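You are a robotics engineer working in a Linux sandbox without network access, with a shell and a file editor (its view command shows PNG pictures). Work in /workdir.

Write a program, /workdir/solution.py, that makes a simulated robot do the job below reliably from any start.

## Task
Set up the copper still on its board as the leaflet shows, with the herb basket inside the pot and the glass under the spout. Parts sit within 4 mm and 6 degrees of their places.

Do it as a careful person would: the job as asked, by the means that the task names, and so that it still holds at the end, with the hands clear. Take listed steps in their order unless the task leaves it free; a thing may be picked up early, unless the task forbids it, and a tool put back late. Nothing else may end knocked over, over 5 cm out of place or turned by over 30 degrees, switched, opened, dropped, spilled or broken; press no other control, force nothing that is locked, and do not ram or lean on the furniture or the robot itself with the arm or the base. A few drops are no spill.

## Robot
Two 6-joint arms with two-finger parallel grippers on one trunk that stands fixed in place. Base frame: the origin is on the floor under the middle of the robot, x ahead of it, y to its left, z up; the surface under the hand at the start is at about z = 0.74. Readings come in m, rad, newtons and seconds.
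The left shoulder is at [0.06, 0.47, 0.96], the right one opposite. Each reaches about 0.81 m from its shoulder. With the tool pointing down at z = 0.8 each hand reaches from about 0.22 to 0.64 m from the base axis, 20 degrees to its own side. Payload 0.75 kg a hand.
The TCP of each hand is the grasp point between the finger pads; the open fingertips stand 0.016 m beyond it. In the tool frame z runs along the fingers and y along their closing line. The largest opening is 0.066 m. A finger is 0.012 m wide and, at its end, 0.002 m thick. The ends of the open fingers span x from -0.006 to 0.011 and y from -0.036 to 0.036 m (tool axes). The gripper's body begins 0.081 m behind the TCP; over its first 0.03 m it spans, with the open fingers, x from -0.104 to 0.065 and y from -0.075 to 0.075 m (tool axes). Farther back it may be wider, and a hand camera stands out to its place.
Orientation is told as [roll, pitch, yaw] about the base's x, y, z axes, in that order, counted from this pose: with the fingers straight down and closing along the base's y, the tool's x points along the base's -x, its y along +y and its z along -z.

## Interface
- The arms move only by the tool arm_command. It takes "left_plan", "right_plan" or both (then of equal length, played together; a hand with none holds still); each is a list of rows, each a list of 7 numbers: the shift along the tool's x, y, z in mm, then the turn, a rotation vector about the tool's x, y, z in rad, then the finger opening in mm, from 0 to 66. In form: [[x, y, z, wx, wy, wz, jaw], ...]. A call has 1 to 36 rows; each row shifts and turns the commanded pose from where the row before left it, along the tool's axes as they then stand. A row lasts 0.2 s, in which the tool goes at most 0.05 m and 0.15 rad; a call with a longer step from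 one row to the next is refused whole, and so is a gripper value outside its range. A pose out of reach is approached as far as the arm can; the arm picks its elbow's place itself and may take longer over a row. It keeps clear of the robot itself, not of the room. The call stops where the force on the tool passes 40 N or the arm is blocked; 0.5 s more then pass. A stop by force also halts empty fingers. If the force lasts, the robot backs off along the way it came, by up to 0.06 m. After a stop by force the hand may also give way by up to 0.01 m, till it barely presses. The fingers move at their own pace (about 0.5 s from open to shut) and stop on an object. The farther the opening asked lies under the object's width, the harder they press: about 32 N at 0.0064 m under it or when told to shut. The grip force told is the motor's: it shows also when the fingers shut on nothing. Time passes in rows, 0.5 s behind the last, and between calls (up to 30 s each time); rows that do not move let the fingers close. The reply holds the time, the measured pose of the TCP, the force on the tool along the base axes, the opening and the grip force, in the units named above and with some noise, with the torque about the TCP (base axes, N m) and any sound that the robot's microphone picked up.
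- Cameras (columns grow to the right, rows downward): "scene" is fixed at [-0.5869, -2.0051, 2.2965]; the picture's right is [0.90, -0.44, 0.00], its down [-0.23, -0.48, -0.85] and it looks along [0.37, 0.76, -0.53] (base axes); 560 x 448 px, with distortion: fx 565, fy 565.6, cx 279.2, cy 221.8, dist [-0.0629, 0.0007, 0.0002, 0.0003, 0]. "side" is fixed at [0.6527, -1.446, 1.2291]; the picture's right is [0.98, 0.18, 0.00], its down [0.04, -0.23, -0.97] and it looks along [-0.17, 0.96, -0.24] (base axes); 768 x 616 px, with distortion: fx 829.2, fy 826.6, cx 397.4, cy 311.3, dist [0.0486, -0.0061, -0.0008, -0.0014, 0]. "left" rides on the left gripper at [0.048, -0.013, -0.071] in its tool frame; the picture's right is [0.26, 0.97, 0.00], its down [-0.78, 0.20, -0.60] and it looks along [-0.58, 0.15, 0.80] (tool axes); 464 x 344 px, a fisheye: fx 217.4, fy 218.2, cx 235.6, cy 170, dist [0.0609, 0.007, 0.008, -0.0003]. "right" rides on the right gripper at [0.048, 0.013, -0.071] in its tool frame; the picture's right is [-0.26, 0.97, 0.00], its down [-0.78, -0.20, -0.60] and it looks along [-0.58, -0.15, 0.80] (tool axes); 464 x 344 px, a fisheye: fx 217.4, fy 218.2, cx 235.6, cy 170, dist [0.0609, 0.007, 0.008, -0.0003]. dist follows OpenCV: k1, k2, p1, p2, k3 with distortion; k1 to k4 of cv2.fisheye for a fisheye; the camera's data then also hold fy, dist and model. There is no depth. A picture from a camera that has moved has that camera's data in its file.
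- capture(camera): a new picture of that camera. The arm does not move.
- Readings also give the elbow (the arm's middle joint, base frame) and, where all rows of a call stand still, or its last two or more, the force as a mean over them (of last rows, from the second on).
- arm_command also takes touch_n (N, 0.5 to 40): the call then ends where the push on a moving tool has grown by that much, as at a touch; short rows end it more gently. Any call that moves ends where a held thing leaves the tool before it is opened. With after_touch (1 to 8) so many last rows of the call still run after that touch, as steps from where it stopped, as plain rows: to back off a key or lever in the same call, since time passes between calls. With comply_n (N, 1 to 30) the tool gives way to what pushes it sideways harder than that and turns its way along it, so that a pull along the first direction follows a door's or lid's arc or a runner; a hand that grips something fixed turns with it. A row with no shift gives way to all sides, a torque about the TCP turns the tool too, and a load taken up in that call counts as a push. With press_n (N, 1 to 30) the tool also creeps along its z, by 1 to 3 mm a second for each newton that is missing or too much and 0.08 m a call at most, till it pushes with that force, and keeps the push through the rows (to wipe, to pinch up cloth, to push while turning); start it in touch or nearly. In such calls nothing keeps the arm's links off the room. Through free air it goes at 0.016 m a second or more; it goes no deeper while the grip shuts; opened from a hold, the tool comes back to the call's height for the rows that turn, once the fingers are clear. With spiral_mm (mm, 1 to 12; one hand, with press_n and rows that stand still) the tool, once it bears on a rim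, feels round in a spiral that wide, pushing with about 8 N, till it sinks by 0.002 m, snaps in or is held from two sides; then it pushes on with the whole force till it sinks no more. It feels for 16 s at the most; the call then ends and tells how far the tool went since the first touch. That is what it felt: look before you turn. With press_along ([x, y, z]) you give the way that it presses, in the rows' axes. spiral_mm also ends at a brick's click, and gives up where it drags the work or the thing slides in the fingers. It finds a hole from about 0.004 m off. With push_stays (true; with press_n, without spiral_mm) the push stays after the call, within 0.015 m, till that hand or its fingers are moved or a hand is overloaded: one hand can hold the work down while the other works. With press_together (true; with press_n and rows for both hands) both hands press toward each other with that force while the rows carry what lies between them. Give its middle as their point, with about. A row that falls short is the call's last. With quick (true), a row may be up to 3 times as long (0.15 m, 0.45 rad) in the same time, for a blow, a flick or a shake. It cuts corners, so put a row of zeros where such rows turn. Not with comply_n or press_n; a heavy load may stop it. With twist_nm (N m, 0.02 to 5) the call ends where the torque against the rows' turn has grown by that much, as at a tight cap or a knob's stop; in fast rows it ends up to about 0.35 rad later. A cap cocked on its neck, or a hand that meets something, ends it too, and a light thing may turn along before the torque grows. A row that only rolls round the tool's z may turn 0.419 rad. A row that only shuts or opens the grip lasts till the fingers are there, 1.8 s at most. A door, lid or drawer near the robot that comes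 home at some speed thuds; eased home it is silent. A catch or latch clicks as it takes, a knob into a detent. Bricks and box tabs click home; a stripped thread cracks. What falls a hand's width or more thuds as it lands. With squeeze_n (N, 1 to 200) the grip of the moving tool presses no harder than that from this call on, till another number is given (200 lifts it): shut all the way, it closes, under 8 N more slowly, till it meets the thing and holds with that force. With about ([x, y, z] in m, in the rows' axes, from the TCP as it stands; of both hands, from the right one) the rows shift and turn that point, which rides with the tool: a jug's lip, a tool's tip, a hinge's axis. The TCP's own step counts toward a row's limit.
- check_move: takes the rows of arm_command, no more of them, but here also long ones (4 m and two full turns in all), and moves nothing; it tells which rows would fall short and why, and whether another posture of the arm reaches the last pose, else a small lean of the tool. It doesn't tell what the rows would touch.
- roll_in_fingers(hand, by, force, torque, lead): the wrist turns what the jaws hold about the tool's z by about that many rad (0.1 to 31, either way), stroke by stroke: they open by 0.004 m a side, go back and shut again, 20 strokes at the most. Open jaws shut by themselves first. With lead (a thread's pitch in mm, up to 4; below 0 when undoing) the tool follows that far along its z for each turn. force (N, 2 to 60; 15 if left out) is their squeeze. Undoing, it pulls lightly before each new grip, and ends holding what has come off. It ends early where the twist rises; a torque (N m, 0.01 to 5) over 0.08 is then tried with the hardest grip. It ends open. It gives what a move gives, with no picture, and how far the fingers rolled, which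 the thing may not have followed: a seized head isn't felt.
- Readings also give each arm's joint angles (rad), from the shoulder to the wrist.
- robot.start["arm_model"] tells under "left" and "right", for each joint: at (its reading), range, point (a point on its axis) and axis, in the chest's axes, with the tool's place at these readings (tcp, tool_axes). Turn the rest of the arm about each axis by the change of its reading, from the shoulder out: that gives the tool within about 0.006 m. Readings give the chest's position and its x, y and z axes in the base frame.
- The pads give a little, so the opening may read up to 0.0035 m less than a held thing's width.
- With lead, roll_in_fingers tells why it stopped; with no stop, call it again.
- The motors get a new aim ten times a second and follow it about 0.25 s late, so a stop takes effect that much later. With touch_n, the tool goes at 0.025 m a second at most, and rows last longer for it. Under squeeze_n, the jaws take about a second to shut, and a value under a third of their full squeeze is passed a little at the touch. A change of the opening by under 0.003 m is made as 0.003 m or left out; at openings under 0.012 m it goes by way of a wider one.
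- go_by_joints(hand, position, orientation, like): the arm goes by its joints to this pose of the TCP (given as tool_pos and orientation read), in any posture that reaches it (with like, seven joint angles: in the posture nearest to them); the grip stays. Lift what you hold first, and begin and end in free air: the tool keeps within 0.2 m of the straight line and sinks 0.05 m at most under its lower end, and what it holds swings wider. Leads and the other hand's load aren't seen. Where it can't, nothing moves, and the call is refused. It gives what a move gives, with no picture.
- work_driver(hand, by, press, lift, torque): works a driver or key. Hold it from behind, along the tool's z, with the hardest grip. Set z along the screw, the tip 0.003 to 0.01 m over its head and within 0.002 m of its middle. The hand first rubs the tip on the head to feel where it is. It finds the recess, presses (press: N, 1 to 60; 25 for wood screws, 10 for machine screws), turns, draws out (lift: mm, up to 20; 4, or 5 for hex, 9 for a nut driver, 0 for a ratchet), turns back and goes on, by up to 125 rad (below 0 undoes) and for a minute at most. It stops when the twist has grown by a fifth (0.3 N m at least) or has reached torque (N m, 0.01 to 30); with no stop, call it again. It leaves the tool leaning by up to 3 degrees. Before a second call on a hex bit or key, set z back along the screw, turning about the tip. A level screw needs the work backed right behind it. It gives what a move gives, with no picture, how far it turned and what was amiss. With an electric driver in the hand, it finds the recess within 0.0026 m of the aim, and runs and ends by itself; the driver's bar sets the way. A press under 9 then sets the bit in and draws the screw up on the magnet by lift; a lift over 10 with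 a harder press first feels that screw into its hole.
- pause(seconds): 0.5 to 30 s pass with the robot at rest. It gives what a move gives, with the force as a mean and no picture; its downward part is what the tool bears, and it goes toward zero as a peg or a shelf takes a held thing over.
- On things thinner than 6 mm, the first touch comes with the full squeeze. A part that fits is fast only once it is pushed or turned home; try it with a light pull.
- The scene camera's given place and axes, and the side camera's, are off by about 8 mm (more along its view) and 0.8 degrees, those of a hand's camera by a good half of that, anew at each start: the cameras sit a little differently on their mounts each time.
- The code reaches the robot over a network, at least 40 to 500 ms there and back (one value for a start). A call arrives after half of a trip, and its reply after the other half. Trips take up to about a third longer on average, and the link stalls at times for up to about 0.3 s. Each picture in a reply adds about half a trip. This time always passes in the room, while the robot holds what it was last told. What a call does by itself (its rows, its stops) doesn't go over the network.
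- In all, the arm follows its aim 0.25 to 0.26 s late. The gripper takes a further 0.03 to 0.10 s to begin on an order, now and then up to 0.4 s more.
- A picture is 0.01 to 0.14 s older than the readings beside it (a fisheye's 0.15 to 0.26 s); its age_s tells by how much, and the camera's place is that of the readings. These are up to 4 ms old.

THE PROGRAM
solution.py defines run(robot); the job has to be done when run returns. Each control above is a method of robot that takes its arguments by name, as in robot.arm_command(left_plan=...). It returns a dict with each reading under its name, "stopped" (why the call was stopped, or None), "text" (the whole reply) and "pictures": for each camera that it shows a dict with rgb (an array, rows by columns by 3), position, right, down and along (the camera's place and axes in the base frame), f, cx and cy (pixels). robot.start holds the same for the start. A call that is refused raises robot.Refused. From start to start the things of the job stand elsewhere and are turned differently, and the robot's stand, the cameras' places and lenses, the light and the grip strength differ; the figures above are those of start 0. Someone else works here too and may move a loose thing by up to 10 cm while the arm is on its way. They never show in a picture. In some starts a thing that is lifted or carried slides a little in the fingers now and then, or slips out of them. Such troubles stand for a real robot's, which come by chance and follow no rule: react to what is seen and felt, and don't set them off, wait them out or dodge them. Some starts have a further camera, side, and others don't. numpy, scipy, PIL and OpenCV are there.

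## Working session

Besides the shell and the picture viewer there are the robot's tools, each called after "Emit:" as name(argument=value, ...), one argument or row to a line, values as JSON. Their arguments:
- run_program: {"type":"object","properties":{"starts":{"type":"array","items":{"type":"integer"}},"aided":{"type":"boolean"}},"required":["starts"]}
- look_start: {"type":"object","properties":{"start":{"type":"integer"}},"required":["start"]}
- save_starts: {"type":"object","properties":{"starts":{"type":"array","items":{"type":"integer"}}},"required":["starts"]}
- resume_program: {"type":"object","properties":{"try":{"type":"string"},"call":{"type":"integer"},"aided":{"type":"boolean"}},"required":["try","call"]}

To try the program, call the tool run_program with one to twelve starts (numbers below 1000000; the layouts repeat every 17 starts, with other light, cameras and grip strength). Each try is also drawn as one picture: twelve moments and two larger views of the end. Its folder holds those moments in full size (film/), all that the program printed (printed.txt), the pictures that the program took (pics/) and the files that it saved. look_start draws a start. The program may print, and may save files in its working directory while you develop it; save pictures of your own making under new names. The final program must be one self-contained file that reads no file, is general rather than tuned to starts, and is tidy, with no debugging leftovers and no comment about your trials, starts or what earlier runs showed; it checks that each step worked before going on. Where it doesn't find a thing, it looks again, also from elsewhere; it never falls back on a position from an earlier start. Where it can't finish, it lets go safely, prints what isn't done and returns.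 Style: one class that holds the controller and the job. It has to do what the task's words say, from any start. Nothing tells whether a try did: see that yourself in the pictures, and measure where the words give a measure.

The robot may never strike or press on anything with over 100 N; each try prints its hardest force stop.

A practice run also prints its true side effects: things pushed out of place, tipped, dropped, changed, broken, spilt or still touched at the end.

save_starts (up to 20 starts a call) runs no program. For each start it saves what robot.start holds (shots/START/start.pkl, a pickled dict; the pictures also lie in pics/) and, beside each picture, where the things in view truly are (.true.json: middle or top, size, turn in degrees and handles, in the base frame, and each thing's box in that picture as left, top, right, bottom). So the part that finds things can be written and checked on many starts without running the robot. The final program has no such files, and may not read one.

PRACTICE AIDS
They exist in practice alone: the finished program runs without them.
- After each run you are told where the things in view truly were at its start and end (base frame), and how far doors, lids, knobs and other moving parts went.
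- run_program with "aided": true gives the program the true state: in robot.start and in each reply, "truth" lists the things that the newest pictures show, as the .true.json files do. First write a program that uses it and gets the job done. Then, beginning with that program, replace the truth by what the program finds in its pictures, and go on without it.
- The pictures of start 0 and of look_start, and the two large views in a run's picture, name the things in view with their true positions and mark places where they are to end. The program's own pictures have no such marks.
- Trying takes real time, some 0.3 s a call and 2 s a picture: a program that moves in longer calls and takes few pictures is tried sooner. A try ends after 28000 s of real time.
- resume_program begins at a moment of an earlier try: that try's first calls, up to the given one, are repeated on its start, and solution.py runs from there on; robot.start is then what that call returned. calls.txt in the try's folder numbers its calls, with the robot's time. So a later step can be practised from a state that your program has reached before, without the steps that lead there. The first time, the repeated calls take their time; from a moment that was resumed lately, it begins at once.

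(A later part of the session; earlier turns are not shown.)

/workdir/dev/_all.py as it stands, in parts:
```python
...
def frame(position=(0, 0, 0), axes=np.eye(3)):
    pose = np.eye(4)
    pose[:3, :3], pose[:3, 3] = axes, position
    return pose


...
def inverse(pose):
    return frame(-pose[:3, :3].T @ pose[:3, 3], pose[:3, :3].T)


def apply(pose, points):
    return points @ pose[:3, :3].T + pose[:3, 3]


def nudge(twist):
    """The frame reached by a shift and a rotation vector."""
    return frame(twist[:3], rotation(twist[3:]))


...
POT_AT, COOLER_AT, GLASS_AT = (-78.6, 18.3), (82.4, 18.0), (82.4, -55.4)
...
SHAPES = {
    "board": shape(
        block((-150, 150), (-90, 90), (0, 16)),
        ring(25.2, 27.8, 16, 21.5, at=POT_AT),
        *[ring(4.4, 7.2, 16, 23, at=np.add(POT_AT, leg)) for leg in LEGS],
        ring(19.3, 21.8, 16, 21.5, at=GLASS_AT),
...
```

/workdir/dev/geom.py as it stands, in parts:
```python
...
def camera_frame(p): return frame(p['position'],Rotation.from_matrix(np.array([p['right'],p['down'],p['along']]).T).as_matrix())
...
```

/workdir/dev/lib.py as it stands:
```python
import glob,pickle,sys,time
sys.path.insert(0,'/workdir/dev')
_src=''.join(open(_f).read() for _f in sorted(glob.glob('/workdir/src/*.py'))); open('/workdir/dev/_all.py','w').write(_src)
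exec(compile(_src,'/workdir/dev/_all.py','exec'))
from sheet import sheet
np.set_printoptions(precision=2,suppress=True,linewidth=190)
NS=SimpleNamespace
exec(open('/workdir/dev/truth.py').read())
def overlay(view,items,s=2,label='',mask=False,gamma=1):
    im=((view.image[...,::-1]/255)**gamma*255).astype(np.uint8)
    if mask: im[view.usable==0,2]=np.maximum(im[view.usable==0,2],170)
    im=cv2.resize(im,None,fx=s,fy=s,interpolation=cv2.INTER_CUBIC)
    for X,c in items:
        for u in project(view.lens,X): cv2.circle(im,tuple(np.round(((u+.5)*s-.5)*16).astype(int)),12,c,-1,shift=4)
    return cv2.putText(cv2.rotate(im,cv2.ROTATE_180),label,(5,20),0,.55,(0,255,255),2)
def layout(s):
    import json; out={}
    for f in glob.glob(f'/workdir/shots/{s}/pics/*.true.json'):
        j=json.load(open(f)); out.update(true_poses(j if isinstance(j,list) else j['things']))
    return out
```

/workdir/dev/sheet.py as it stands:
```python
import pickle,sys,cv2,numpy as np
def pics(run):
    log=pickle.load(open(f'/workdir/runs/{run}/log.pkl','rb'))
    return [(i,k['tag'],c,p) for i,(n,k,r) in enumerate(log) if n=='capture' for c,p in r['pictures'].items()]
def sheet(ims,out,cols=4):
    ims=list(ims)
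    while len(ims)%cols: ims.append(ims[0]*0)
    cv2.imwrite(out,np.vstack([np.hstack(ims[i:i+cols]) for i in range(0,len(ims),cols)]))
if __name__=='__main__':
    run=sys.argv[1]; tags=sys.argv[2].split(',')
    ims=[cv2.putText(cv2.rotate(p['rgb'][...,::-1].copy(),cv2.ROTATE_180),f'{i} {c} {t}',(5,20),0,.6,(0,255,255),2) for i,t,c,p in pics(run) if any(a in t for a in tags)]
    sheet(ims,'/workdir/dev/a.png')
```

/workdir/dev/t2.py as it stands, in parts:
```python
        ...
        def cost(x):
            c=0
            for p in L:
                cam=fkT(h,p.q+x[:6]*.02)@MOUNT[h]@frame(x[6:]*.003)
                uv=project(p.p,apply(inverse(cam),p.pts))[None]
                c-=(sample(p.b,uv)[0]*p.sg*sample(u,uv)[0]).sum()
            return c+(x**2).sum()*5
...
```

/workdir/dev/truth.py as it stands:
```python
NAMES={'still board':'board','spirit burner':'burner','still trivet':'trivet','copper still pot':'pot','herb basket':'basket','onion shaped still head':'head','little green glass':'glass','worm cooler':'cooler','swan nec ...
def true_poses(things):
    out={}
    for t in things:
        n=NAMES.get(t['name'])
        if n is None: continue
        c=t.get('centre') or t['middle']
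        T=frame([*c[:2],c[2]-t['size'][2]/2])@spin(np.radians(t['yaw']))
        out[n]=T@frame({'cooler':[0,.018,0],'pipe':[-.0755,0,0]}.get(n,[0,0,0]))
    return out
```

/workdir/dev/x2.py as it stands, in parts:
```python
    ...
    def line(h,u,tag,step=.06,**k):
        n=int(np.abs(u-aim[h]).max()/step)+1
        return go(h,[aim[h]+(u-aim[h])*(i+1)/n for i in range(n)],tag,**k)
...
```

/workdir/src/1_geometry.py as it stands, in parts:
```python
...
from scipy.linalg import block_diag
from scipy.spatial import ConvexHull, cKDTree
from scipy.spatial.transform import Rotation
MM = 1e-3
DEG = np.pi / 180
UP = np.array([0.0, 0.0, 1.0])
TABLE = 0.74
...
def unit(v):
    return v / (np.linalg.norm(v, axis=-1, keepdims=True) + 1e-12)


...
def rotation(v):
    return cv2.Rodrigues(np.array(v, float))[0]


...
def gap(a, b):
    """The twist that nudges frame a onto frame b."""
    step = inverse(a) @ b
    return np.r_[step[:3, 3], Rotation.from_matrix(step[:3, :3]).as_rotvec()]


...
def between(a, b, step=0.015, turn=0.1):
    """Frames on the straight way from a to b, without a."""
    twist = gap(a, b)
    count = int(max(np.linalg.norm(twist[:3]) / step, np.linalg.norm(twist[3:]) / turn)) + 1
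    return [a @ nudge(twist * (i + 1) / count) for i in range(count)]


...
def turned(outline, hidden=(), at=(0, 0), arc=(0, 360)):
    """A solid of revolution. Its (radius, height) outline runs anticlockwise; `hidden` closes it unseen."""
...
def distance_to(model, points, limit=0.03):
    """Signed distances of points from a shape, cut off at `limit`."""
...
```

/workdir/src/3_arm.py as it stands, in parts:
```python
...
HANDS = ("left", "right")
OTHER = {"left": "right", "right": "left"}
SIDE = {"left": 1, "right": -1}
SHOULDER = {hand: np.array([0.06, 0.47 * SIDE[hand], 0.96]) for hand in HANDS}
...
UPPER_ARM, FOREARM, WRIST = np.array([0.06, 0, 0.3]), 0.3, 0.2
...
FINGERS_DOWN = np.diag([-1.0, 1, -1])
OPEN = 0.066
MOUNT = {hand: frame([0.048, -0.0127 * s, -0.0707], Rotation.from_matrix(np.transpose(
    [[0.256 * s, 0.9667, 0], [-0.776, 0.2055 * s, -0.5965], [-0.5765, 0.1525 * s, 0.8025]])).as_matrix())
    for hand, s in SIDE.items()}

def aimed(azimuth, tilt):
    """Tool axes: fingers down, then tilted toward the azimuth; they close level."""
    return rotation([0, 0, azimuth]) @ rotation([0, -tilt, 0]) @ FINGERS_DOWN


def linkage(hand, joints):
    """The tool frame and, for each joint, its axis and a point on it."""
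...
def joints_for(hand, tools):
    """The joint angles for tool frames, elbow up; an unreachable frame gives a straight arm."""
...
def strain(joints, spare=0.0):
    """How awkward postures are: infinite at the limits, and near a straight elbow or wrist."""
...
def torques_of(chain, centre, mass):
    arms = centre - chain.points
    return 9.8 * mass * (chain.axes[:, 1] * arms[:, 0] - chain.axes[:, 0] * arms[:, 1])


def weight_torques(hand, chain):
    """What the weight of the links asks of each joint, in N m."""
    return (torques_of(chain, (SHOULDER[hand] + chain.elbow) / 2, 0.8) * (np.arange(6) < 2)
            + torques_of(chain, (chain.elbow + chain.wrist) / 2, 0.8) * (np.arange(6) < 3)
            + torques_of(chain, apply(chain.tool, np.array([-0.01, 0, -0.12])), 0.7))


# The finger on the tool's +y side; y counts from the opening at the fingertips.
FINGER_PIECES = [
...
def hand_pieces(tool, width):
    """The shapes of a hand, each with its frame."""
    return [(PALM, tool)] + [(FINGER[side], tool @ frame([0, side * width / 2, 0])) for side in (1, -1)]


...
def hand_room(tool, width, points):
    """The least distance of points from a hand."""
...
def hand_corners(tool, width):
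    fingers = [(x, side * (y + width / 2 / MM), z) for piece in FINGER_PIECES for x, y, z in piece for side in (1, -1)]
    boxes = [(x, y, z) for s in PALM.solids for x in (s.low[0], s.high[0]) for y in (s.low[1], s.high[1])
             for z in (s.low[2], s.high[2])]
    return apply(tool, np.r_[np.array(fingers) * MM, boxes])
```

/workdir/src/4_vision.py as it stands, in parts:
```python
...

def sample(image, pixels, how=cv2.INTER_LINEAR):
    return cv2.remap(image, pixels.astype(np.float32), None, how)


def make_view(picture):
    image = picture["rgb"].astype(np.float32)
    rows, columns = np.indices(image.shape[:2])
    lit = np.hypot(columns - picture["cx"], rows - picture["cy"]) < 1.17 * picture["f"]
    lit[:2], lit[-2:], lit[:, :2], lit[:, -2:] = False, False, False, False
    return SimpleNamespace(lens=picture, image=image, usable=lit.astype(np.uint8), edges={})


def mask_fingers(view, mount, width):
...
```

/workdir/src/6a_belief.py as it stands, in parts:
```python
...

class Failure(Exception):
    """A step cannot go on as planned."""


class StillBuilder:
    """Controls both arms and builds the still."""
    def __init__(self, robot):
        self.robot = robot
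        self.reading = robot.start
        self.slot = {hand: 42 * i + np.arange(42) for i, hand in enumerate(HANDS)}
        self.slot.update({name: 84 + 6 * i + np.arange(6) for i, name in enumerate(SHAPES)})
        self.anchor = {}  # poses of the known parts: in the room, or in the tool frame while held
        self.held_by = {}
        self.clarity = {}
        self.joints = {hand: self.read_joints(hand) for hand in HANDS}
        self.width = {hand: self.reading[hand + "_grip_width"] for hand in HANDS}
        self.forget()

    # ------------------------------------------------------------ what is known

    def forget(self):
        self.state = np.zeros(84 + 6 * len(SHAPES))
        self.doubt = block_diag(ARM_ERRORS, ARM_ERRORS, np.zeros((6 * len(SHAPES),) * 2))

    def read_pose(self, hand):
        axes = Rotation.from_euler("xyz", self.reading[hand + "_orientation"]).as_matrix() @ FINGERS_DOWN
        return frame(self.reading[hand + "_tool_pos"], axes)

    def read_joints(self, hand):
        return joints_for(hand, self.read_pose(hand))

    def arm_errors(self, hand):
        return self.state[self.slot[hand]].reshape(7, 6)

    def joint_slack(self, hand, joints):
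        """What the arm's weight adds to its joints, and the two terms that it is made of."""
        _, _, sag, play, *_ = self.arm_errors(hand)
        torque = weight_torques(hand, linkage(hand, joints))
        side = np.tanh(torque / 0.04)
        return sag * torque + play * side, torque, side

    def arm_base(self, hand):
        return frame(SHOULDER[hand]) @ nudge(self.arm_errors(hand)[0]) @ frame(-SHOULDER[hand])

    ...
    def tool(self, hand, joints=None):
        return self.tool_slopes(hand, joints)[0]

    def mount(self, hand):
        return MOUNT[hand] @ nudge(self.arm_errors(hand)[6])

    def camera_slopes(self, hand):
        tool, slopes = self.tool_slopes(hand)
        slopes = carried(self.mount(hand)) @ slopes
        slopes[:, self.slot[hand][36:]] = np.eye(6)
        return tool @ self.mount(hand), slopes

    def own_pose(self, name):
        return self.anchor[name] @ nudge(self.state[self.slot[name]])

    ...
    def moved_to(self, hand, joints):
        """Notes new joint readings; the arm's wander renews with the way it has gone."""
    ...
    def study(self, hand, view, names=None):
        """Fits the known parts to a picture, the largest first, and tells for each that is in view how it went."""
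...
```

```bash
cd /workdir && python - <<'E'
p='src/6a_belief.py'; s=open(p).read()
s=s.replace('''        self.clarity = {}
        self.joints = {hand: self.read_joints(hand) for hand in HANDS}
        self.width = {hand: self.reading[hand + "_grip_width"] for hand in HANDS}
        self.forget()
''','''        self.clarity = {}
        self.seated = set()
        self.joints = {hand: self.read_joints(hand) for hand in HANDS}
        self.width = {hand: self.reading[hand + "_grip_width"] for hand in HANDS}
        self.jaw = dict(self.width)
        self.command = {hand: self.read_pose(hand) for hand in HANDS}
        self.lag = {hand: np.zeros((2, 6)) for hand in HANDS}
        self.rated_mount = {hand: inverse(self.read_pose(hand)) @ camera_frame(self.reading["pictures"][hand])
                            for hand in HANDS}
        self.forget()
''')
s=s.replace('''    def joint_slack(self, hand, joints):
        """What the arm's weight adds to its joints, and the two terms that it is made of."""
        _, _, sag, play, *_ = self.arm_errors(hand)
        torque = weight_torques(hand, linkage(hand, joints))
''','''    def load_of(self, hand):
        return next((name for name, holder in self.held_by.items() if holder == hand), None)

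    def load_torques(self, hand, chain):
        name = self.load_of(hand)
        if name is None:
            return np.zeros(6)
        return torques_of(chain, apply(chain.tool @ self.anchor[name], PARTS[name].centre), PARTS[name].mass)

    def joint_slack(self, hand, joints):
        """What the arm's weight adds to its joints, and the two terms that it is made of."""
        _, _, sag, play, *_ = self.arm_errors(hand)
        chain = linkage(hand, joints)
        torque = weight_torques(hand, chain) + self.load_torques(hand, chain)
''')
s=s.replace("return MOUNT[hand] @ nudge(self.arm_errors(hand)[6])","return self.rated_mount[hand] @ nudge(self.arm_errors(hand)[6])")
s+='''
    def picture(self, hand):
        """Takes a picture; the view keeps the posture in which it was taken."""
        picture = self.robot.capture(camera=hand)["pictures"][hand]
        self.moved_to(hand, joints_for(hand, camera_frame(picture) @ inverse(self.rated_mount[hand])))
        view = make_view(picture)
        view.hand, view.joints = hand, dict(self.joints)
        return view

    def look(self, hand, names=None):
        view = self.picture(hand)
        mask_fingers(view, self.mount(hand), self.width[hand])
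        view.fits = self.study(hand, view, names)
        view.camera = self.camera_slopes(hand)[0]
        return view
'''
open(p,'w').write(s)

p='src/4_vision.py'; s=open(p).read()
s=s.replace('''def sample(''','''def camera_frame(picture):
    axes = np.transpose([picture["right"], picture["down"], picture["along"]])
    return frame(picture["position"], Rotation.from_matrix(axes).as_matrix())


def sample(''',1)
open(p,'w').write(s)

p='src/3_arm.py'; s=open(p).read()
i=s.index('MOUNT = {'); j=s.index('\n\n\ndef aimed')
s=s[:i].rstrip('\n')+s[j:]
s=s.replace('''# The finger on the tool's''','''def servo_lag(weight, load):
    """How far a joint's aim has to lead it: the middle of its band of friction, and half that band's width."""
    middle = -np.array([0, 2, 2, 0, 1, 0]) - [0, 3.4, 3, 0, 0, 0] * weight + [0, 3.8, 4.4, 100, 27, 96] * load
    band = np.array([2.3, 7.5, 6.5, 2.5, 3, 1]) + [0, 1.85, 0, 0, 0, 0] * np.abs(weight + load)
    return middle / 1000, band / 1000


# The finger on the tool's''')
open(p,'w').write(s)
E
python - <<'E'
import sys; sys.path.insert(0,'/workdir/dev')
from lib import *
c=linkage('right',np.array([0,.3,1.3,0,1,0.])); print(weight_torques('right',c), torques_of(c,c.tool[:3,3],1.))
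E
```

```text
[0.   6.29 3.57 0.   0.34 0.  ] [0.   5.38 3.95 0.   1.01 0.  ]
```

```bash
cd /workdir && sed -i 's/\* weight + \[0, 3.8, 4.4, 100, 27, 96\] \* load/* weight - [0, 3.8, 4.4, 100, 27, 96] * load/' src/3_arm.py && cat > src/5_grasps.py <<'E'


# ---------------------------------------------------------------- grasps and viewpoints

PAD = np.array([3, 0, 9]) * MM  # where in the tool frame a part is gripped
BACK_OFF = 0.05
AZIMUTHS = np.arange(24) * 15 * DEG
TILTS = np.arange(-15, 91, 7.5) * DEG


def grasp_at(point, axes):
    return frame(np.array(point) * MM, axes) @ frame(-PAD)


def upright_grasps(height, width, round_part=True):
    """Grasps on an upright cylinder. Those of one kind are the same grasp if the part is turned."""
    return [(grasp_at((0, 0, height), aimed(azimuth, tilt)), width, (tilt,) if round_part else (tilt, azimuth), 0)
            for azimuth in AZIMUTHS for tilt in TILTS]


def ring_grasps(radius, height, width):
    """Grasps across the wall of a ring that stands on three legs."""
    return [(grasp_at((radius * np.cos(angle), radius * np.sin(angle), height), aimed(angle + side * np.pi / 2, tilt)),
             width, (tilt, side, i % 8), 0.5 * tilt ** 2)
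            for i, angle in enumerate(AZIMUTHS) for side in (1, -1) for tilt in TILTS]


def bar_grasps(point, width, cost):
    """Grasps on a level bar that runs along x."""
    grasps = []
    for azimuth in AZIMUTHS:
        for tilt in TILTS[TILTS > 0]:
            along = aimed(azimuth, tilt)[:, 2]
            for side in (1, -1):
                closing = side * unit(np.cross(along, [1, 0, 0]))
                if abs(along[0]) < 0.93:
                    grasps.append((grasp_at(point, np.c_[np.cross(closing, along), closing, along]), width,
                                   (tilt, azimuth, side, point[0]), cost + 0.4 * along[0] ** 2))
    return grasps


def part(name, grasps, mass, centre, support, seat, entry, play=8):
    """`entry` is how deep the part goes into its seat, `play` how far each finger stands off before it shuts."""
    frames, widths, kinds, costs = zip(*grasps)
    index = {kind: i for i, kind in enumerate(dict.fromkeys(kinds))}
    widths = np.array(widths) * MM
    return SimpleNamespace(
        name=name, frames=np.array(frames), width=widths, opening=np.minimum(widths + 2 * play * MM, OPEN),
        kind=np.array([index[kind] for kind in kinds]), cost=np.array(costs, float), checked=False, mass=mass,
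        centre=np.array(centre) * MM, support=support, seat=frame(np.array(seat) * MM), entry=entry * MM)


PARTS = {entry.name: entry for entry in [  # in the order of the leaflet
    part("burner", upright_grasps(16.5, 47.8), 0.08, (0, 0, 15), "board", (*POT_AT, 16), 5.5, play=6),
    part("trivet", ring_grasps(46, 60.5, 8), 0.12, (0, 0, 52), "board", (*POT_AT, 16), 7),
    part("pot", upright_grasps(93, 51.6), 0.25, (0, 0, 42), "trivet", (0, 0, 65), 1),
    part("basket", upright_grasps(59, 13.8), 0.03, (0, 0, 25), "pot", (0, 0, 65), 39),
    part("head", upright_grasps(92, 21), 0.12, (0, 0, 42), "pot", (0, 0, 90), 16),
    part("glass", upright_grasps(42, 41.3), 0.04, (0, 0, 24), "board", (*GLASS_AT, 16), 5.5, play=6),
    part("cooler", upright_grasps(89, 17.8, False), 0.25, (0, -2, 35), "board", (*COOLER_AT, 100), 16),
    part("pipe", bar_grasps((52, 0, 119), 10.4, 0), 0.07, (55, 0, 92), "head", (0, 0, 10), 17),
    part("thermometer", upright_grasps(38.5, 34), 0.02, (0, 0, 36), "pipe", (0, 0, 103), 33, play=6),
]}


def graspable(name):
    """A part's grasps, with those ruled out in which the hand would meet the part itself."""
    grasps, cloud = PARTS[name], SHAPES[name].cloud
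    if not grasps.checked:
        for i, tool in enumerate(grasps.frames):
            way_in = [hand_room(tool @ frame(-UP * back), grasps.opening[i], cloud) for back in (0, 0.012, 0.025)]
            if hand_room(tool, grasps.width[i] + 4 * MM, cloud) < 0 or min(way_in) < 2 * MM:
                grasps.cost[i] = np.inf
        grasps.checked = True
    return grasps


def free_air(points, fence=0.70):
    """The least distance of points from the table, the robot's platform and the leaflet's stand."""
    x, y, z = points.T
    leaflet = np.maximum(0.87 * (fence + 0.55 * (z - TABLE) - x), np.abs(y) - 0.42)
    return min(z.min() - TABLE, np.maximum(x - 0.22, z - 0.91).min(), leaflet.min(), 0.84 - x.max())


def arm_cloud(hand, tool, width):
    """Points on the surface of a whole arm."""
    chain = linkage(hand, joints_for(hand, tool))
    links = np.r_[np.linspace(SHOULDER[hand], chain.elbow, 12), np.linspace(chain.elbow, chain.wrist, 16)]
    around = unit(np.delete(np.indices((3, 3, 3)).reshape(3, -1).T - 1.0, 13, 0)) * 0.04
    return np.concatenate([(links[:, None] + around).reshape(-1, 3)]
                          + [apply(pose, model.cloud[::3]) for model, pose in hand_pieces(tool, width)])


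def room(hand, tool, width, scene, load=None):
    """The least distance of a hand, its forearm and its load (a shape and its pose in the hand) from all else."""
    corners = hand_corners(tool, width)
    least = min(hand_room(tool, width, scene), free_air(corners, 0.8), free_air(corners[-32:]))
    high = scene[scene[:, 2] > 0.9]
    if len(high):
        chain = linkage(hand, joints_for(hand, tool))
        along = chain.wrist - chain.elbow
        nearest = chain.elbow + np.outer(np.clip((high - chain.elbow) @ along / FOREARM ** 2, 0, 1.05), along)
        least = min(least, np.linalg.norm(high - nearest, axis=1).min() - 0.04)
    if load:
        model, pose = load[0], tool @ load[1]
        local = apply(inverse(pose), scene)
        local = local[((local > model.low - 0.03) & (local < model.high + 0.03)).all(1)]
        least = min(least, distance_to(model, local).min(initial=0.03), free_air(apply(pose, model.cloud[::4]), 0.8))
    return least


def viewpoints(mount, target, distances):
    """Tool frames from which the camera has a target over the fingers, and the ways in which it then looks."""
    axes = np.array([aimed(azimuth, tilt) for azimuth in AZIMUTHS for tilt in np.arange(0, 91, 15) * DEG])
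    rays = [mount[:3, :3] @ unit(np.array([side, -0.35, 1])) for side in (-0.55, 0, 0.55)]
    axes, ways = np.tile(axes, (len(rays), 1, 1)), np.concatenate([axes @ ray for ray in rays])
    tools = np.tile(np.eye(4), (len(distances), len(axes), 1, 1))
    tools[..., :3, :3] = axes
    tools[..., :3, 3] = target - np.multiply.outer(distances, ways) - axes @ mount[:3, 3]
    return tools.reshape(-1, 4, 4), np.tile(ways, (len(distances), 1)), np.repeat(distances, len(axes))
E
cat > src/6c_move.py <<'E'

    # ------------------------------------------------------------ moving

    def postures(self, hand, tools):
        """The true joint angles for true tool frames."""
        return joints_for(hand, inverse(self.arm_base(hand)) @ tools)

    def strains(self, hand, tools, spare=0.0):
        return strain(self.postures(hand, tools) - self.arm_errors(hand)[1], spare)

    def reading_for(self, hand, tool):
        """The joint readings at which the tool is truly at a frame."""
        _, zero, _, _, flange, wander, _ = self.arm_errors(hand)
        true = joints = self.postures(hand, tool @ inverse(nudge(flange + wander)))
        for _ in range(2):
            joints = true - self.joint_slack(hand, joints)[0]
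        return joints - zero

    def aim_for(self, hand, joints, way):
        """The commanded frame that brings the joints to these readings, each going its way (-1, 0 or 1)."""
        chain = linkage(hand, joints)
        middle, band = servo_lag(weight_torques(hand, chain), self.load_torques(hand, chain))
        rising, falling = self.lag[hand]
        return linkage(hand, joints + middle + way * band + ((1 + way) * rising + (1 - way) * falling) / 2).tool

    def note(self, reply):
        self.reading = reply
        for hand in HANDS:
            self.moved_to(hand, self.read_joints(hand))
            self.width[hand] = reply[hand + "_grip_width"]

    def send(self, hand, aims, **options):
        """Plays commanded frames as rows; tells whether the arm went all the way."""
        frames = [self.command[hand]]
        for aim in aims:
            frames += between(frames[-1], aim, 0.048, 0.145)
        for first in range(0, len(frames) - 1, 36):
            batch = frames[first:first + 37]
            rows = [[*(gap(a, b) / [MM, MM, MM, 1, 1, 1]).tolist(), float(self.jaw[hand] / MM)]
                    for a, b in zip(batch, batch[1:])]
            self.note(self.robot.arm_command(**{hand + "_plan": rows}, **options))
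            self.command[hand] = batch[-1]
            if self.reading["stopped"] or "out of reach" in self.reading["text"]:
                self.command[hand] = self.read_pose(hand)
                return False
        return True

    def drive(self, hand, stages, pace=1.0, learn=True):
        """Moves through stages of true tool frames, easing in and out of each, and comes to rest at the last."""
        aims, joints = [], self.joints[hand]
        for stage in stages:
            path = np.array([joints] + [self.reading_for(hand, tool) for tool in stage])
            tools = [linkage(hand, q).tool for q in path]
            steps = [np.linalg.norm(gap(a, b).reshape(2, 3), axis=1) / [0.034, 0.12] for a, b in zip(tools, tools[1:])]
            length = np.r_[0, np.cumsum(np.max(steps, 1) + 1e-9)]
            t = np.linspace(0, 1, int(1.5 * length[-1] / pace) + 2)
            rows = np.transpose([np.interp(length[-1] * t * t * (3 - 2 * t), length, column) for column in path.T])
            ways = np.sign(np.diff(rows, axis=0)) * (np.ptp(rows, axis=0) > 0.0006)
            aims += [self.aim_for(hand, q, way) for q, way in zip(rows[1:], ways)]
            joints = rows[-1]
        if not self.send(hand, aims + [aims[-1]] * 2 + [self.aim_for(hand, joints, 0)]):
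            raise Failure(f"the {hand} arm was stopped")
        if learn:
            miss = np.clip(joints - self.joints[hand], -0.03, 0.03)
            self.lag[hand] += 0.7 * miss * np.array([ways[-1] > 0, ways[-1] < 0])

    def glide(self, hand, tool, pace=0.5, learn=True):
        """Moves the tool on a straight line."""
        self.drive(hand, [between(self.tool(hand), tool, 0.008, 0.05)], pace, learn)

    def settle(self, hand, tool, tolerance, pace=0.5):
        """Glides to a frame, and makes up for what the soft joints fell short of it."""
        for _ in range(4):
            self.glide(hand, tool, pace)
            if np.linalg.norm(gap(self.tool(hand), tool) * [1, 1, 1, 0.05, 0.05, 0.05]) < tolerance:
                break

    def set_jaw(self, hand, opening, **options):
        self.jaw[hand] = float(np.clip(opening, 0, OPEN))
        self.send(hand, [self.command[hand]] * 3, **options)

    def take_control(self, hand):
        """Sets the commanded frame, which rows only change, to a known one."""
        aim = self.aim_for(hand, self.joints[hand], 0)
        self.note(self.robot.go_by_joints(
            hand=hand, position=aim[:3, 3].tolist(), like=np.insert(self.joints[hand], 2, 0).tolist(),
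            orientation=Rotation.from_matrix(aim[:3, :3] @ FINGERS_DOWN).as_euler("xyz").tolist()))
        self.command[hand] = aim

    # ------------------------------------------------------------ routes

    def clouds(self, without=()):
        """Points on all parts that stand on the table."""
        return np.concatenate([np.array([[0, 0, TABLE]])] + [
            apply(self.pose(name), SHAPES[name].cloud) for name in self.anchor
            if name not in without and name not in self.held_by])

    def scene(self, hand, without=()):
        """Points on everything that a hand has to keep clear of."""
        other, load = OTHER[hand], self.load_of(OTHER[hand])
        scene = np.r_[self.clouds(without), arm_cloud(other, self.tool(other), self.width[other])]
        return scene if load is None or load in without else np.r_[scene, apply(self.pose(load), SHAPES[load].cloud)]

    def sweep(self, hand, start, goal):
        """Tool frames on the way by the joints, or None; a load is tipped no more than both ends ask for."""
        first, last = self.postures(hand, np.array([start, goal]))
        base, tools = self.arm_base(hand), []
        for t in np.linspace(0, 1, int(np.abs((last - first) * [1, 1, 1, 0.5, 0.5, 0.4]).max() / 0.03) + 2)[1:]:
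            tool = base @ linkage(hand, first + t * (last - first)).tool
            if self.load_of(hand):
                up = tool[:3, :3] @ unit((1 - t) * start[2, :3] + t * goal[2, :3])
                upright = rotation(unit(np.cross(up, UP)) * np.arccos(np.clip(up[2], -1, 1))) @ tool[:3, :3]
                tool = frame(apply(tool, -UP * WRIST), upright) @ frame(UP * WRIST)
            tools.append(tool)
        steps = np.abs(np.diff(np.r_[[first], self.postures(hand, np.array(tools))], axis=0))
        smooth = np.isfinite(self.strains(hand, np.array(tools), -0.1)[2:]).all() and steps.max() < 0.25
        return tools if smooth else None

    def escapes(self, hand, tool):
        """Frames above a tool frame and drawn back from it."""
        inward = unit((SHOULDER[hand] - apply(tool, -UP * WRIST)) * [1, 1, 0])
        shifts = [(0.04, 0), (0.09, 0), (0.16, 0), (0.05, 0.04), (0.11, 0.06), (0.19, 0.08), (0.27, 0.13), (0.02, 0.1),
                  (0.1, 0.17)]
        tools = np.array([frame(UP * up + inward * back) @ tool for up, back in shifts] + [tool @ frame(-UP * 0.07)])
        return list(tools[np.isfinite(self.strains(hand, tools))])

    def route(self, hand, goal, margin=0.02):
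        """Stages from here to a goal: the shortest way over a few frames whose sweeps are free. None if there is none."""
        start, scene, name = self.tool(hand), self.scene(hand), self.load_of(hand)
        load = name and (SHAPES[name], self.own_pose(name))
        nodes = [start, goal, *self.escapes(hand, start), *self.escapes(hand, goal)] + [PARK[hand]] * (not name)
        ends = [(end, room(hand, end, self.width[hand], scene, load)) for end in (start, goal)]

        def is_free(tool):
            needed = min(clear - 1.5 * MM + 0.2 * np.linalg.norm(gap(end, tool) * [1, 1, 1, 0.1, 0.1, 0.1])
                         for end, clear in ends)
            return room(hand, tool, self.width[hand], scene, load) >= min(margin, needed)

        joints = self.postures(hand, np.array(nodes))
        lengths = np.linalg.norm((joints[:, None] - joints) * [1, 1, 1, 0.3, 0.3, 0.2], axis=-1) + 0.08
        for i, node in enumerate(nodes[2:], 2):
            if not is_free(node):
                lengths[i], lengths[:, i] = np.inf, np.inf
        sweeps = {}
        while True:
            before = dijkstra(lengths, indices=0, return_predecessors=True)[1]
            if before[1] < 0:
                return None
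            legs = [(before[1], 1)]
            while legs[0][0] != 0:
                legs.insert(0, (before[legs[0][0]], legs[0][0]))
            for leg in (leg for leg in legs if leg not in sweeps):
                tools = self.sweep(hand, nodes[leg[0]], nodes[leg[1]])
                if tools is None or not all(is_free(tool) for tool in tools[1::4] + tools):
                    lengths[leg] = np.inf
                    break
                sweeps[leg] = tools
            else:
                return [sweeps[leg] for leg in legs]

    def travel(self, hand, goal):
        stages = self.route(hand, goal) or self.route(hand, goal, 0.008)
        if stages is None:
            raise Failure(f"the {hand} arm finds no free way")
        self.drive(hand, stages, 0.75 if self.load_of(hand) else 1.0)

    def park(self, hand):
        if np.linalg.norm(gap(self.tool(hand), PARK[hand])[:3]) > 0.03:
            self.travel(hand, PARK[hand])
E
python - <<'E'
p='/workdir/src/1_geometry.py'; s=open(p).read()
s=s.replace("from scipy.spatial import","from scipy.sparse.csgraph import dijkstra\nfrom scipy.spatial import",1)
open(p,'w').write(s)
p='/workdir/src/6a_belief.py'; s=open(p).read()
s=s.replace('''

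class Failure''','''PARK = {hand: frame([0.3, 0.44 * SIDE[hand], 1.1], aimed(-0.15 * SIDE[hand], 0.3)) for hand in HANDS}
# The left hand's places for a first look round: x, y, z, azimuth and tilt. The first ones face the table's middle.
SURVEY = [(0.46, 0.2, 0.99, -85, 25), (0.36, 0.13, 0.99, -45, 20), (0.31, 0.05, 0.99, -10, 25),
          (0.28, 0.2, 0.97, -25, -8), (0.4, 0.22, 0.97, 55, 15), (0.3, 0.42, 0.97, 5, 0), (0.5, 0.24, 0.97, -5, 20),
          (0.5, 0.46, 0.97, 0, 15), (0.56, 0.42, 0.97, -115, 12), (0.42, 0.5, 0.97, -85, 20)]


class Failure''',1)
open(p,'w').write(s)
E
cat > dev/build.py <<'E'
import glob,sys
src=''.join(open(f).read() for f in sorted(glob.glob('/workdir/src/*.py')))
tail=''.join(open('/workdir/dev/'+f).read()+'\n' for f in sys.argv[1:])
open('/workdir/solution.py','w').write(src+('\n\n'+tail if tail else ''))
E
cat > dev/tail_survey.py <<'E'
import pickle,time
def run(robot):
    B=StillBuilder(robot); views=[]; t=time.time()
    for hand in HANDS: B.take_control(hand)
    for hand in HANDS: B.park(hand)
    for hand in HANDS:
        s=SIDE[hand]
        for x,y,z,a,tl in SURVEY:
            g=frame([x,y*s,z],aimed(a*s*DEG,tl*DEG)); B.travel(hand,g); v=B.picture(hand); views.append((hand,v.lens,v.joints,gap(B.tool(hand),g)))
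        B.park(hand)
    pickle.dump((robot.start,views),open('survey.pkl','wb')); print(time.time()-t,B.reading['t'],np.round(np.abs([v[3] for v in views]).max(0)*1e3,1))
E
python dev/build.py tail_survey.py; python - <<'E'
import sys; sys.path.insert(0,'/workdir/dev')
from lib import *
for x,y,z,a,tl in SURVEY:
    g=frame([x,y,z],aimed(a*DEG,tl*DEG)); q=joints_for('left',g); print(q,strain(q),hand_corners(g,.066).min(0),hand_corners(g,.066).max(0),room('left',g,.066,np.zeros((1,3))))
print(joints_for('left',PARK['left']))
for n in PARTS:
    t=time.time(); g=graspable(n); ok=np.isfinite(g.cost); tl=np.degrees(np.arccos(-g.frames[ok][:,2,2])); print(n,ok.sum(),len(ok),tl.max(),time.time()-t)
E
```

```text
[ 0.44  0.28  1.49  0.41  1.17 -1.17] 0.03553600561335286 [0.38 0.14 0.97] [0.53 0.32 1.2 ] 0.03
[ 0.86  0.12  1.7  -0.03  0.98  0.09] 0.0026305519126895876 [0.26 0.06 0.97] [0.43 0.23 1.2 ] 0.03
[ 1.18  0.29  1.47 -0.4   1.16  1.13] 0.03454902525629048 [ 0.19 -0.02  0.97] [0.38 0.14 1.2 ] 0.03
[0.85 0.09 1.77 0.06 1.41 0.41] 0.00982835860695104 [0.22 0.11 0.95] [0.4  0.28 1.19] 0.03
[ 0.76  0.26  1.55 -0.26  1.38  1.77] 0.04338192189670489 [0.31 0.13 0.95] [0.47 0.3  1.19] 0.03
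[ 0.21 -0.33  2.22 -0.    1.25  0.29] 0.005853237035789676 [0.23 0.34 0.95] [0.41 0.5  1.19] 0.03
[ 0.54  0.29  1.53 -0.18  1.02  0.52] 0.015824132610766827 [0.4  0.17 0.95] [0.57 0.32 1.18] 0.03
[ 0.03  0.14  1.72 -0.01  1.02  0.03] 0.00081414146587544 [0.41 0.39 0.95] [0.58 0.54 1.19] 0.03
[ 0.02  0.6   1.01  0.19  1.62 -1.98] 0.26455866641333986 [0.49 0.33 0.95] [0.65 0.51 1.19] 0.03
[-0.27  0.08  1.82  0.35  1.33 -1.86] 0.04772216273518891 [0.34 0.43 0.95] [0.49 0.6  1.18] 0.03
[ 0.12 -0.58  1.99  0.01  1.43 -0.03]
burner 360 360 90.0 0.11148738861083984
trivet 397 720 45.00000000000003 0.26338768005371094
pot 360 360 90.0 0.2294464111328125
basket 360 360 90.0 0.11348891258239746
head 360 360 90.0 0.15346264839172363
glass 360 360 90.0 0.11192870140075684
cooler 360 360 90.0 0.15221881866455078
pipe 514 540 90.0 0.1961653232574463
thermometer 360 360 90.0 0.0876309871673584
```

Emit:
run_program(
  starts=[0,1,2,3,4,5],
  aided=true,
)

```text
start 0: the program ran to its end; ended at 113 s after 46 calls; force stops 0; side effects: none; picture: runs/008_start0/film.png
truly, at the start (base frame, m): still board middle [0.473, -0.024, 0.798], turned -165.0 degrees; spirit burner middle [0.437, 0.195, 0.761], turned -146.0 degrees; still trivet middle [0.335, 0.319, 0.773], turned -83.0 degrees; copper still pot middle [0.519, 0.336, 0.792], turned -175.0 degrees; herb basket middle [0.747, 0.358, 0.772], turned -114.0 degrees; onion shaped still head middle [0.662, 0.184, 0.791], turned -108.0 degrees; little green glass middle [0.349, -0.208, 0.767], turned -179.0 degrees; worm cooler middle [0.421, -0.415, 0.788], turned -83.0 degrees; swan neck pipe middle [0.545, -0.333, 0.82], turned -86.0 degrees; dial thermometer middle [0.636, -0.302, 0.761],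 turned 118.0 degrees; thermometer holder middle [0.465, -0.285, 0.753], turned -90.0 degrees; pipe rest middle [0.546, -0.338, 0.791], turned -86.0 degrees
truly, at the end (base frame, m): still board middle [0.473, -0.024, 0.798], turned -165.0 degrees; spirit burner middle [0.437, 0.195, 0.761], turned -146.0 degrees; still trivet middle [0.335, 0.319, 0.773], turned -83.0 degrees; copper still pot middle [0.519, 0.336, 0.792], turned -175.0 degrees; herb basket middle [0.747, 0.358, 0.772], turned -114.0 degrees; onion shaped still head middle [0.662, 0.184, 0.791], turned -108.0 degrees; little green glass middle [0.349, -0.208, 0.767], turned -179.0 degrees; worm cooler middle [0.421, -0.415, 0.788], turned -83.0 degrees; swan neck pipe middle [0.545, -0.333, 0.82], turned -86.0 degrees; dial thermometer middle [0.636, -0.302, 0.761], turned 118.0 degrees; thermometer holder middle [0.465, -0.285, 0.753], turned -90.0 degrees; pipe rest middle [0.546, -0.338, 0.791], turned -86.0 degrees
142.0982084274292 113.2 [2.9 2.6 2.3 7.  5.5 5.9]

start 1: the program crashed; ended at 2 s after 3 calls; force stops 0; side effects: none; picture: runs/008_start1/film.png
truly, at the start (base frame, m): still board middle [0.455, -0.055, 0.798], turned 29.0 degrees; spirit burner middle [0.342, 0.153, 0.761], turned 18.0 degrees; still trivet middle [0.346, 0.271, 0.773], turned 90.0 degrees; copper still pot middle [0.503, 0.235, 0.792], turned 118.0 degrees; herb basket middle [0.555, 0.416, 0.772], turned 111.0 degrees; onion shaped still head middle [0.671, 0.261, 0.791], turned -100.0 degrees; little green glass middle [0.362, -0.315, 0.767], turned -22.0 degrees; worm cooler middle [0.385, -0.43, 0.788], turned -99.0 degrees; swan neck pipe middle [0.605, -0.342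, 0.82], turned -70.0 degrees; dial thermometer middle [0.496, -0.432, 0.761], turned -24.0 degrees; thermometer holder middle [0.465, -0.285, 0.753], turned -90.0 degrees; pipe rest middle [0.607, -0.346, 0.791], turned -70.0 degrees
truly, at the end (base frame, m): still board middle [0.455, -0.055, 0.798], turned 29.0 degrees; spirit burner middle [0.342, 0.153, 0.761], turned 18.0 degrees; still trivet middle [0.346, 0.271, 0.773], turned 90.0 degrees; copper still pot middle [0.503, 0.235, 0.792], turned 118.0 degrees; herb basket middle [0.555, 0.416, 0.772], turned 111.0 degrees; onion shaped still head middle [0.671, 0.261, 0.791], turned -100.0 degrees; little green glass middle [0.362, -0.315, 0.767], turned -22.0 degrees; worm cooler middle [0.385, -0.43, 0.788], turned -99.0 degrees; swan neck pipe middle [0.605, -0.342, 0.82], turned -70.0 degrees; dial thermometer middle [0.496, -0.432, 0.761], turned -24.0 degrees; thermometer holder middle [0.465, -0.285, 0.753], turned -90.0 degrees; pipe rest middle [0.607, -0.346, 0.791], turned -70.0 degrees
Traceback (most recent call last):
  File "solution.py", line 1316, in run
    for hand in HANDS: B.park(hand)
                       ~~~~~~^^^^^^
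  File "solution.py", line 1309, in park
    self.travel(hand, PARK[hand])
    ~~~~~~~~~~~^^^^^^^^^^^^^^^^^^
  File "solution.py", line 1305, in travel
    self.drive(hand, stages, 0.75 if self.load_of(hand) else 1.0)
    ~~~~~~~~~~^^^^^^^^^^^^^^^^^^^^^^^^^^^^^^^^^^^^^^^^^^^^^^^^^^^
  File "solution.py", line 1201, in drive
    if not self.send(hand, aims + [aims[-1]] * 2 + [self.aim_for(hand, joints, 0)]):
           ~~~~~~~~~^^^^^^^^^^^^^^^^^^^^^^^^^^^^^^^^^^^^^^^^^^^^^^^^^^^^^^^^^^^^^^^
  File "solution.py", line 1181, in send
    self.note(self.robot.arm_command(**{hand + "_plan": rows}, **options))
              ~~~~~~~~~~~~~~~~~~~~~~^^^^^^^^^^^^^^^^^^^^^^^^^^^^^^^^^^^^^
Refused: 66.10000000000001 is not a number from 0 to 66

start 2: the program ran to its end; ended at 105 s after 46 calls; force stops 0; side effects: none; picture: runs/008_start2/film.png
truly, at the start (base frame, m): still board middle [0.587, 0.084, 0.798], turned -94.0 degrees; spirit burner middle [0.301, 0.013, 0.761], turned -67.0 degrees; still trivet middle [0.404, 0.436, 0.773], turned 15.0 degrees; copper still pot middle [0.381, 0.198, 0.792], turned 163.0 degrees; herb basket middle [0.555, 0.35, 0.772], turned 126.0 degrees; onion shaped still head middle [0.574, 0.553, 0.791], turned -177.0 degrees; little green glass middle [0.535, -0.396, 0.767], turned -41.0 degrees; worm cooler middle [0.373, -0.268, 0.788], turned -7.0 degrees; swan neck pipe middle [0.59, -0.218, 0.82], turned -78.0 degrees; dial thermometer middle [0.413, -0.122, 0.761], turned 31.0 degrees; thermometer holder middle [0.465, -0.185, 0.753], turned -90.0 degrees; pipe rest middle [0.591, -0.222, 0.791], turned -78.0 degrees
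truly, at the end (base frame, m): still board middle [0.587, 0.084, 0.798], turned -94.0 degrees; spirit burner middle [0.301, 0.013, 0.761], turned -67.0 degrees; still trivet middle [0.404, 0.436, 0.773], turned 15.0 degrees; copper still pot middle [0.381, 0.198, 0.792], turned 163.0 degrees; herb basket middle [0.555, 0.35, 0.772], turned 126.0 degrees; onion shaped still head middle [0.574, 0.553, 0.791], turned -177.0 degrees; little green glass middle [0.535, -0.396, 0.767], turned -41.0 degrees; worm cooler middle [0.373, -0.268, 0.788], turned -7.0 degrees; swan neck pipe middle [0.59, -0.218, 0.82], turned -78.0 degrees; dial thermometer middle [0.413, -0.122, 0.761], turned 31.0 degrees
133.95390224456787 105.1 [2.1 2.4 2.2 5.5 4.1 8.4]

start 3: the program crashed; ended at 2 s after 3 calls; force stops 0; side effects: none; picture: runs/008_start3/film.png
truly, at the start (base frame, m): still board middle [0.494, -0.178, 0.798], turned 177.0 degrees; spirit burner middle [0.447, 0.342, 0.761], turned 155.0 degrees; still trivet middle [0.461, 0.215, 0.773], turned -98.0 degrees; copper still pot middle [0.565, 0.023, 0.792], turned -19.0 degrees; herb basket middle [0.305, 0.223, 0.772], turned -101.0 degrees; onion shaped still head middle [0.42, 0.045, 0.791], turned 69.0 degrees; little green glass middle [0.288, 0.03, 0.767], turned 141.0 degrees; worm cooler middle [0.335, -0.469, 0.788], turned -127.0 degrees; swan neck pipe middle [0.539, -0.409, 0.82], turned -93.0 degrees; dial thermometer middle [0.466, -0.448, 0.761], turned -77.0 degrees; thermometer holder middle [0.415, -0.335, 0.753], turned -90.0 degrees; pipe rest middle [0.539, -0.413, 0.791], turned -93.0 degrees
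truly, at the end (base frame, m): still board middle [0.494, -0.178, 0.798], turned 177.0 degrees; spirit burner middle [0.447, 0.342, 0.761], turned 155.0 degrees; still trivet middle [0.461, 0.215, 0.773], turned -98.0 degrees; copper still pot middle [0.565, 0.023, 0.792], turned -19.0 degrees; herb basket middle [0.305, 0.223, 0.772], turned -101.0 degrees; onion shaped still head middle [0.42, 0.045, 0.791], turned 69.0 degrees; little green glass middle [0.288, 0.03, 0.767], turned 141.0 degrees; worm cooler middle [0.335, -0.469, 0.788], turned -127.0 degrees; swan neck pipe middle [0.539, -0.409, 0.82], turned -93.0 degrees; dial thermometer middle [0.466, -0.448, 0.761], turned -77.0 degrees; thermometer holder middle [0.415, -0.335, 0.753], turned -90.0 degrees; pipe rest middle [0.539, -0.413, 0.791], turned -93.0 degrees
Traceback (most recent call last):
  File "solution.py", line 1316, in run
    for hand in HANDS: B.park(hand)
                       ~~~~~~^^^^^^
  File "solution.py", line 1309, in park
    self.travel(hand, PARK[hand])
    ~~~~~~~~~~~^^^^^^^^^^^^^^^^^^
  File "solution.py", line 1305, in travel
    self.drive(hand, stages, 0.75 if self.load_of(hand) else 1.0)
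    ~~~~~~~~~~^^^^^^^^^^^^^^^^^^^^^^^^^^^^^^^^^^^^^^^^^^^^^^^^^^^
  File "solution.py", line 1201, in drive
    if not self.send(hand, aims + [aims[-1]] * 2 + [self.aim_for(hand, joints, 0)]):
           ~~~~~~~~~^^^^^^^^^^^^^^^^^^^^^^^^^^^^^^^^^^^^^^^^^^^^^^^^^^^^^^^^^^^^^^^
  File "solution.py", line 1181, in send
    self.note(self.robot.arm_command(**{hand + "_plan": rows}, **options))
              ~~~~~~~~~~~~~~~~~~~~~~^^^^^^^^^^^^^^^^^^^^^^^^^^^^^^^^^^^^^
Refused: 66.10000000000001 is not a number from 0 to 66

start 4: the program ran to its end; ended at 104 s after 46 calls; force stops 0; side effects: none; picture: runs/008_start4/film.png
truly, at the start (base frame, m): still board middle [0.506, -0.005, 0.798], turned 164.0 degrees; spirit burner middle [0.582, 0.182, 0.761], turned 67.0 degrees; still trivet middle [0.539, 0.523, 0.773], turned 113.0 degrees; copper still pot middle [0.418, 0.26, 0.792], turned 13.0 degrees; herb basket middle [0.691, 0.379, 0.772], turned 70.0 degrees; onion shaped still head middle [0.584, 0.295, 0.791], turned -76.0 degrees; little green glass middle [0.29, -0.106, 0.767], turned -141.0 degrees; worm cooler middle [0.466, -0.344, 0.788], turned -91.0 degrees; swan neck pipe middle [0.621, -0.288, 0.82], turned -89.0 degrees; dial thermometer middle [0.499, -0.251, 0.761], turned 179.0 degrees; thermometer holder middle [0.465, -0.185, 0.753], turned -90.0 degrees; pipe rest middle [0.621, -0.292, 0.791], turned -89.0 degrees
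truly, at the end (base frame, m): still board middle [0.506, -0.005, 0.798], turned 164.0 degrees; spirit burner middle [0.582, 0.182, 0.761], turned 67.0 degrees; still trivet middle [0.539, 0.523, 0.773], turned 113.0 degrees; copper still pot middle [0.418, 0.26, 0.792], turned 13.0 degrees; herb basket middle [0.691, 0.379, 0.772], turned 70.0 degrees; onion shaped still head middle [0.584, 0.295, 0.791], turned -76.0 degrees; little green glass middle [0.29, -0.106, 0.767], turned -141.0 degrees; worm cooler middle [0.466, -0.344, 0.788], turned -91.0 degrees; swan neck pipe middle [0.621, -0.288, 0.82], turned -89.0 degrees; dial thermometer middle [0.499, -0.251, 0.761], turned 179.0 degrees
127.29882717132568 104.3 [2.1 2.2 3.  5.4 5.7 5.6]

start 5: the program ran to its end; ended at 105 s after 46 calls; force stops 0; side effects: none; picture: runs/008_start5/film.png
truly, at the start (base frame, m): still board middle [0.546, 0.04, 0.798], turned 176.0 degrees; spirit burner middle [0.332, 0.143, 0.761], turned -32.0 degrees; still trivet middle [0.307, 0.375, 0.773], turned 33.0 degrees; copper still pot middle [0.545, 0.291, 0.792], turned -71.0 degrees; herb basket middle [0.699, 0.274, 0.772], turned -147.0 degrees; onion shaped still head middle [0.647, 0.506, 0.791], turned 121.0 degrees; little green glass middle [0.349, -0.112, 0.767], turned -49.0 degrees; worm cooler middle [0.402, -0.396, 0.788], turned -2.0 degrees; swan neck pipe middle [0.595, -0.296, 0.82], turned -66.0 degrees; dial thermometer middle [0.482, -0.321, 0.761], turned 4.0 degrees; thermometer holder middle [0.465, -0.185, 0.753], turned -90.0 degrees
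truly, at the end (base frame, m): still board middle [0.546, 0.04, 0.798], turned 176.0 degrees; spirit burner middle [0.332, 0.143, 0.761], turned -32.0 degrees; still trivet middle [0.307, 0.375, 0.773], turned 33.0 degrees; copper still pot middle [0.545, 0.291, 0.792], turned -71.0 degrees; herb basket middle [0.699, 0.274, 0.772], turned -147.0 degrees; onion shaped still head middle [0.647, 0.506, 0.791], turned 121.0 degrees; little green glass middle [0.349, -0.112, 0.767], turned -49.0 degrees; worm cooler middle [0.402, -0.396, 0.788], turned -2.0 degrees; swan neck pipe middle [0.595, -0.296, 0.82], turned -66.0 degrees; dial thermometer middle [0.482, -0.321, 0.761], turned 4.0 degrees
129.5965073108673 105.1 [1.7 2.  1.8 7.4 7.8 4.5]
```

```bash
cd /workdir && sed -i 's/self.jaw = dict(self.width)/self.jaw = dict.fromkeys(HANDS, OPEN)/' src/6a_belief.py && python dev/build.py tail_survey.py && ls -la --time-style=full-iso runs/008_*/survey.pkl runs/008_*/solution.py && python - <<'E'
import sys; sys.path.insert(0,'/workdir/dev')
from lib import *
st,V=pickle.load(open('runs/008_start4/survey.pkl','rb'))
sheet([overlay(make_view(p),[],1,f'{h}{i%10}') for i,(h,p,j,g) in enumerate(V)],'dev/a.png',4)
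E
```

```text
-rw-r--r-- 1 agent agent    66849 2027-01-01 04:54:14.231753360 +0000 runs/008_start0/solution.py
-rw-r--r-- 1 agent agent 12727941 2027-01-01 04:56:37.349316156 +0000 runs/008_start0/survey.pkl
-rw-r--r-- 1 agent agent    66849 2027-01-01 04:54:13.904232296 +0000 runs/008_start1/solution.py
-rw-r--r-- 1 agent agent    66849 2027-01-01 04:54:11.478067261 +0000 runs/008_start2/solution.py
-rw-r--r-- 1 agent agent 12727941 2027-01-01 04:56:26.519876407 +0000 runs/008_start2/survey.pkl
-rw-r--r-- 1 agent agent    66849 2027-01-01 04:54:13.256693493 +0000 runs/008_start3/solution.py
-rw-r--r-- 1 agent agent    66849 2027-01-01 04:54:48.501551842 +0000 runs/008_start4/solution.py
-rw-r--r-- 1 agent agent 12727923 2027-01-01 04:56:56.708293362 +0000 runs/008_start4/survey.pkl
-rw-r--r-- 1 agent agent    66849 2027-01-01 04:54:50.193574622 +0000 runs/008_start5/solution.py
-rw-r--r-- 1 agent agent 12727807 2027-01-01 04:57:00.675994880 +0000 runs/008_start5/survey.pkl
```

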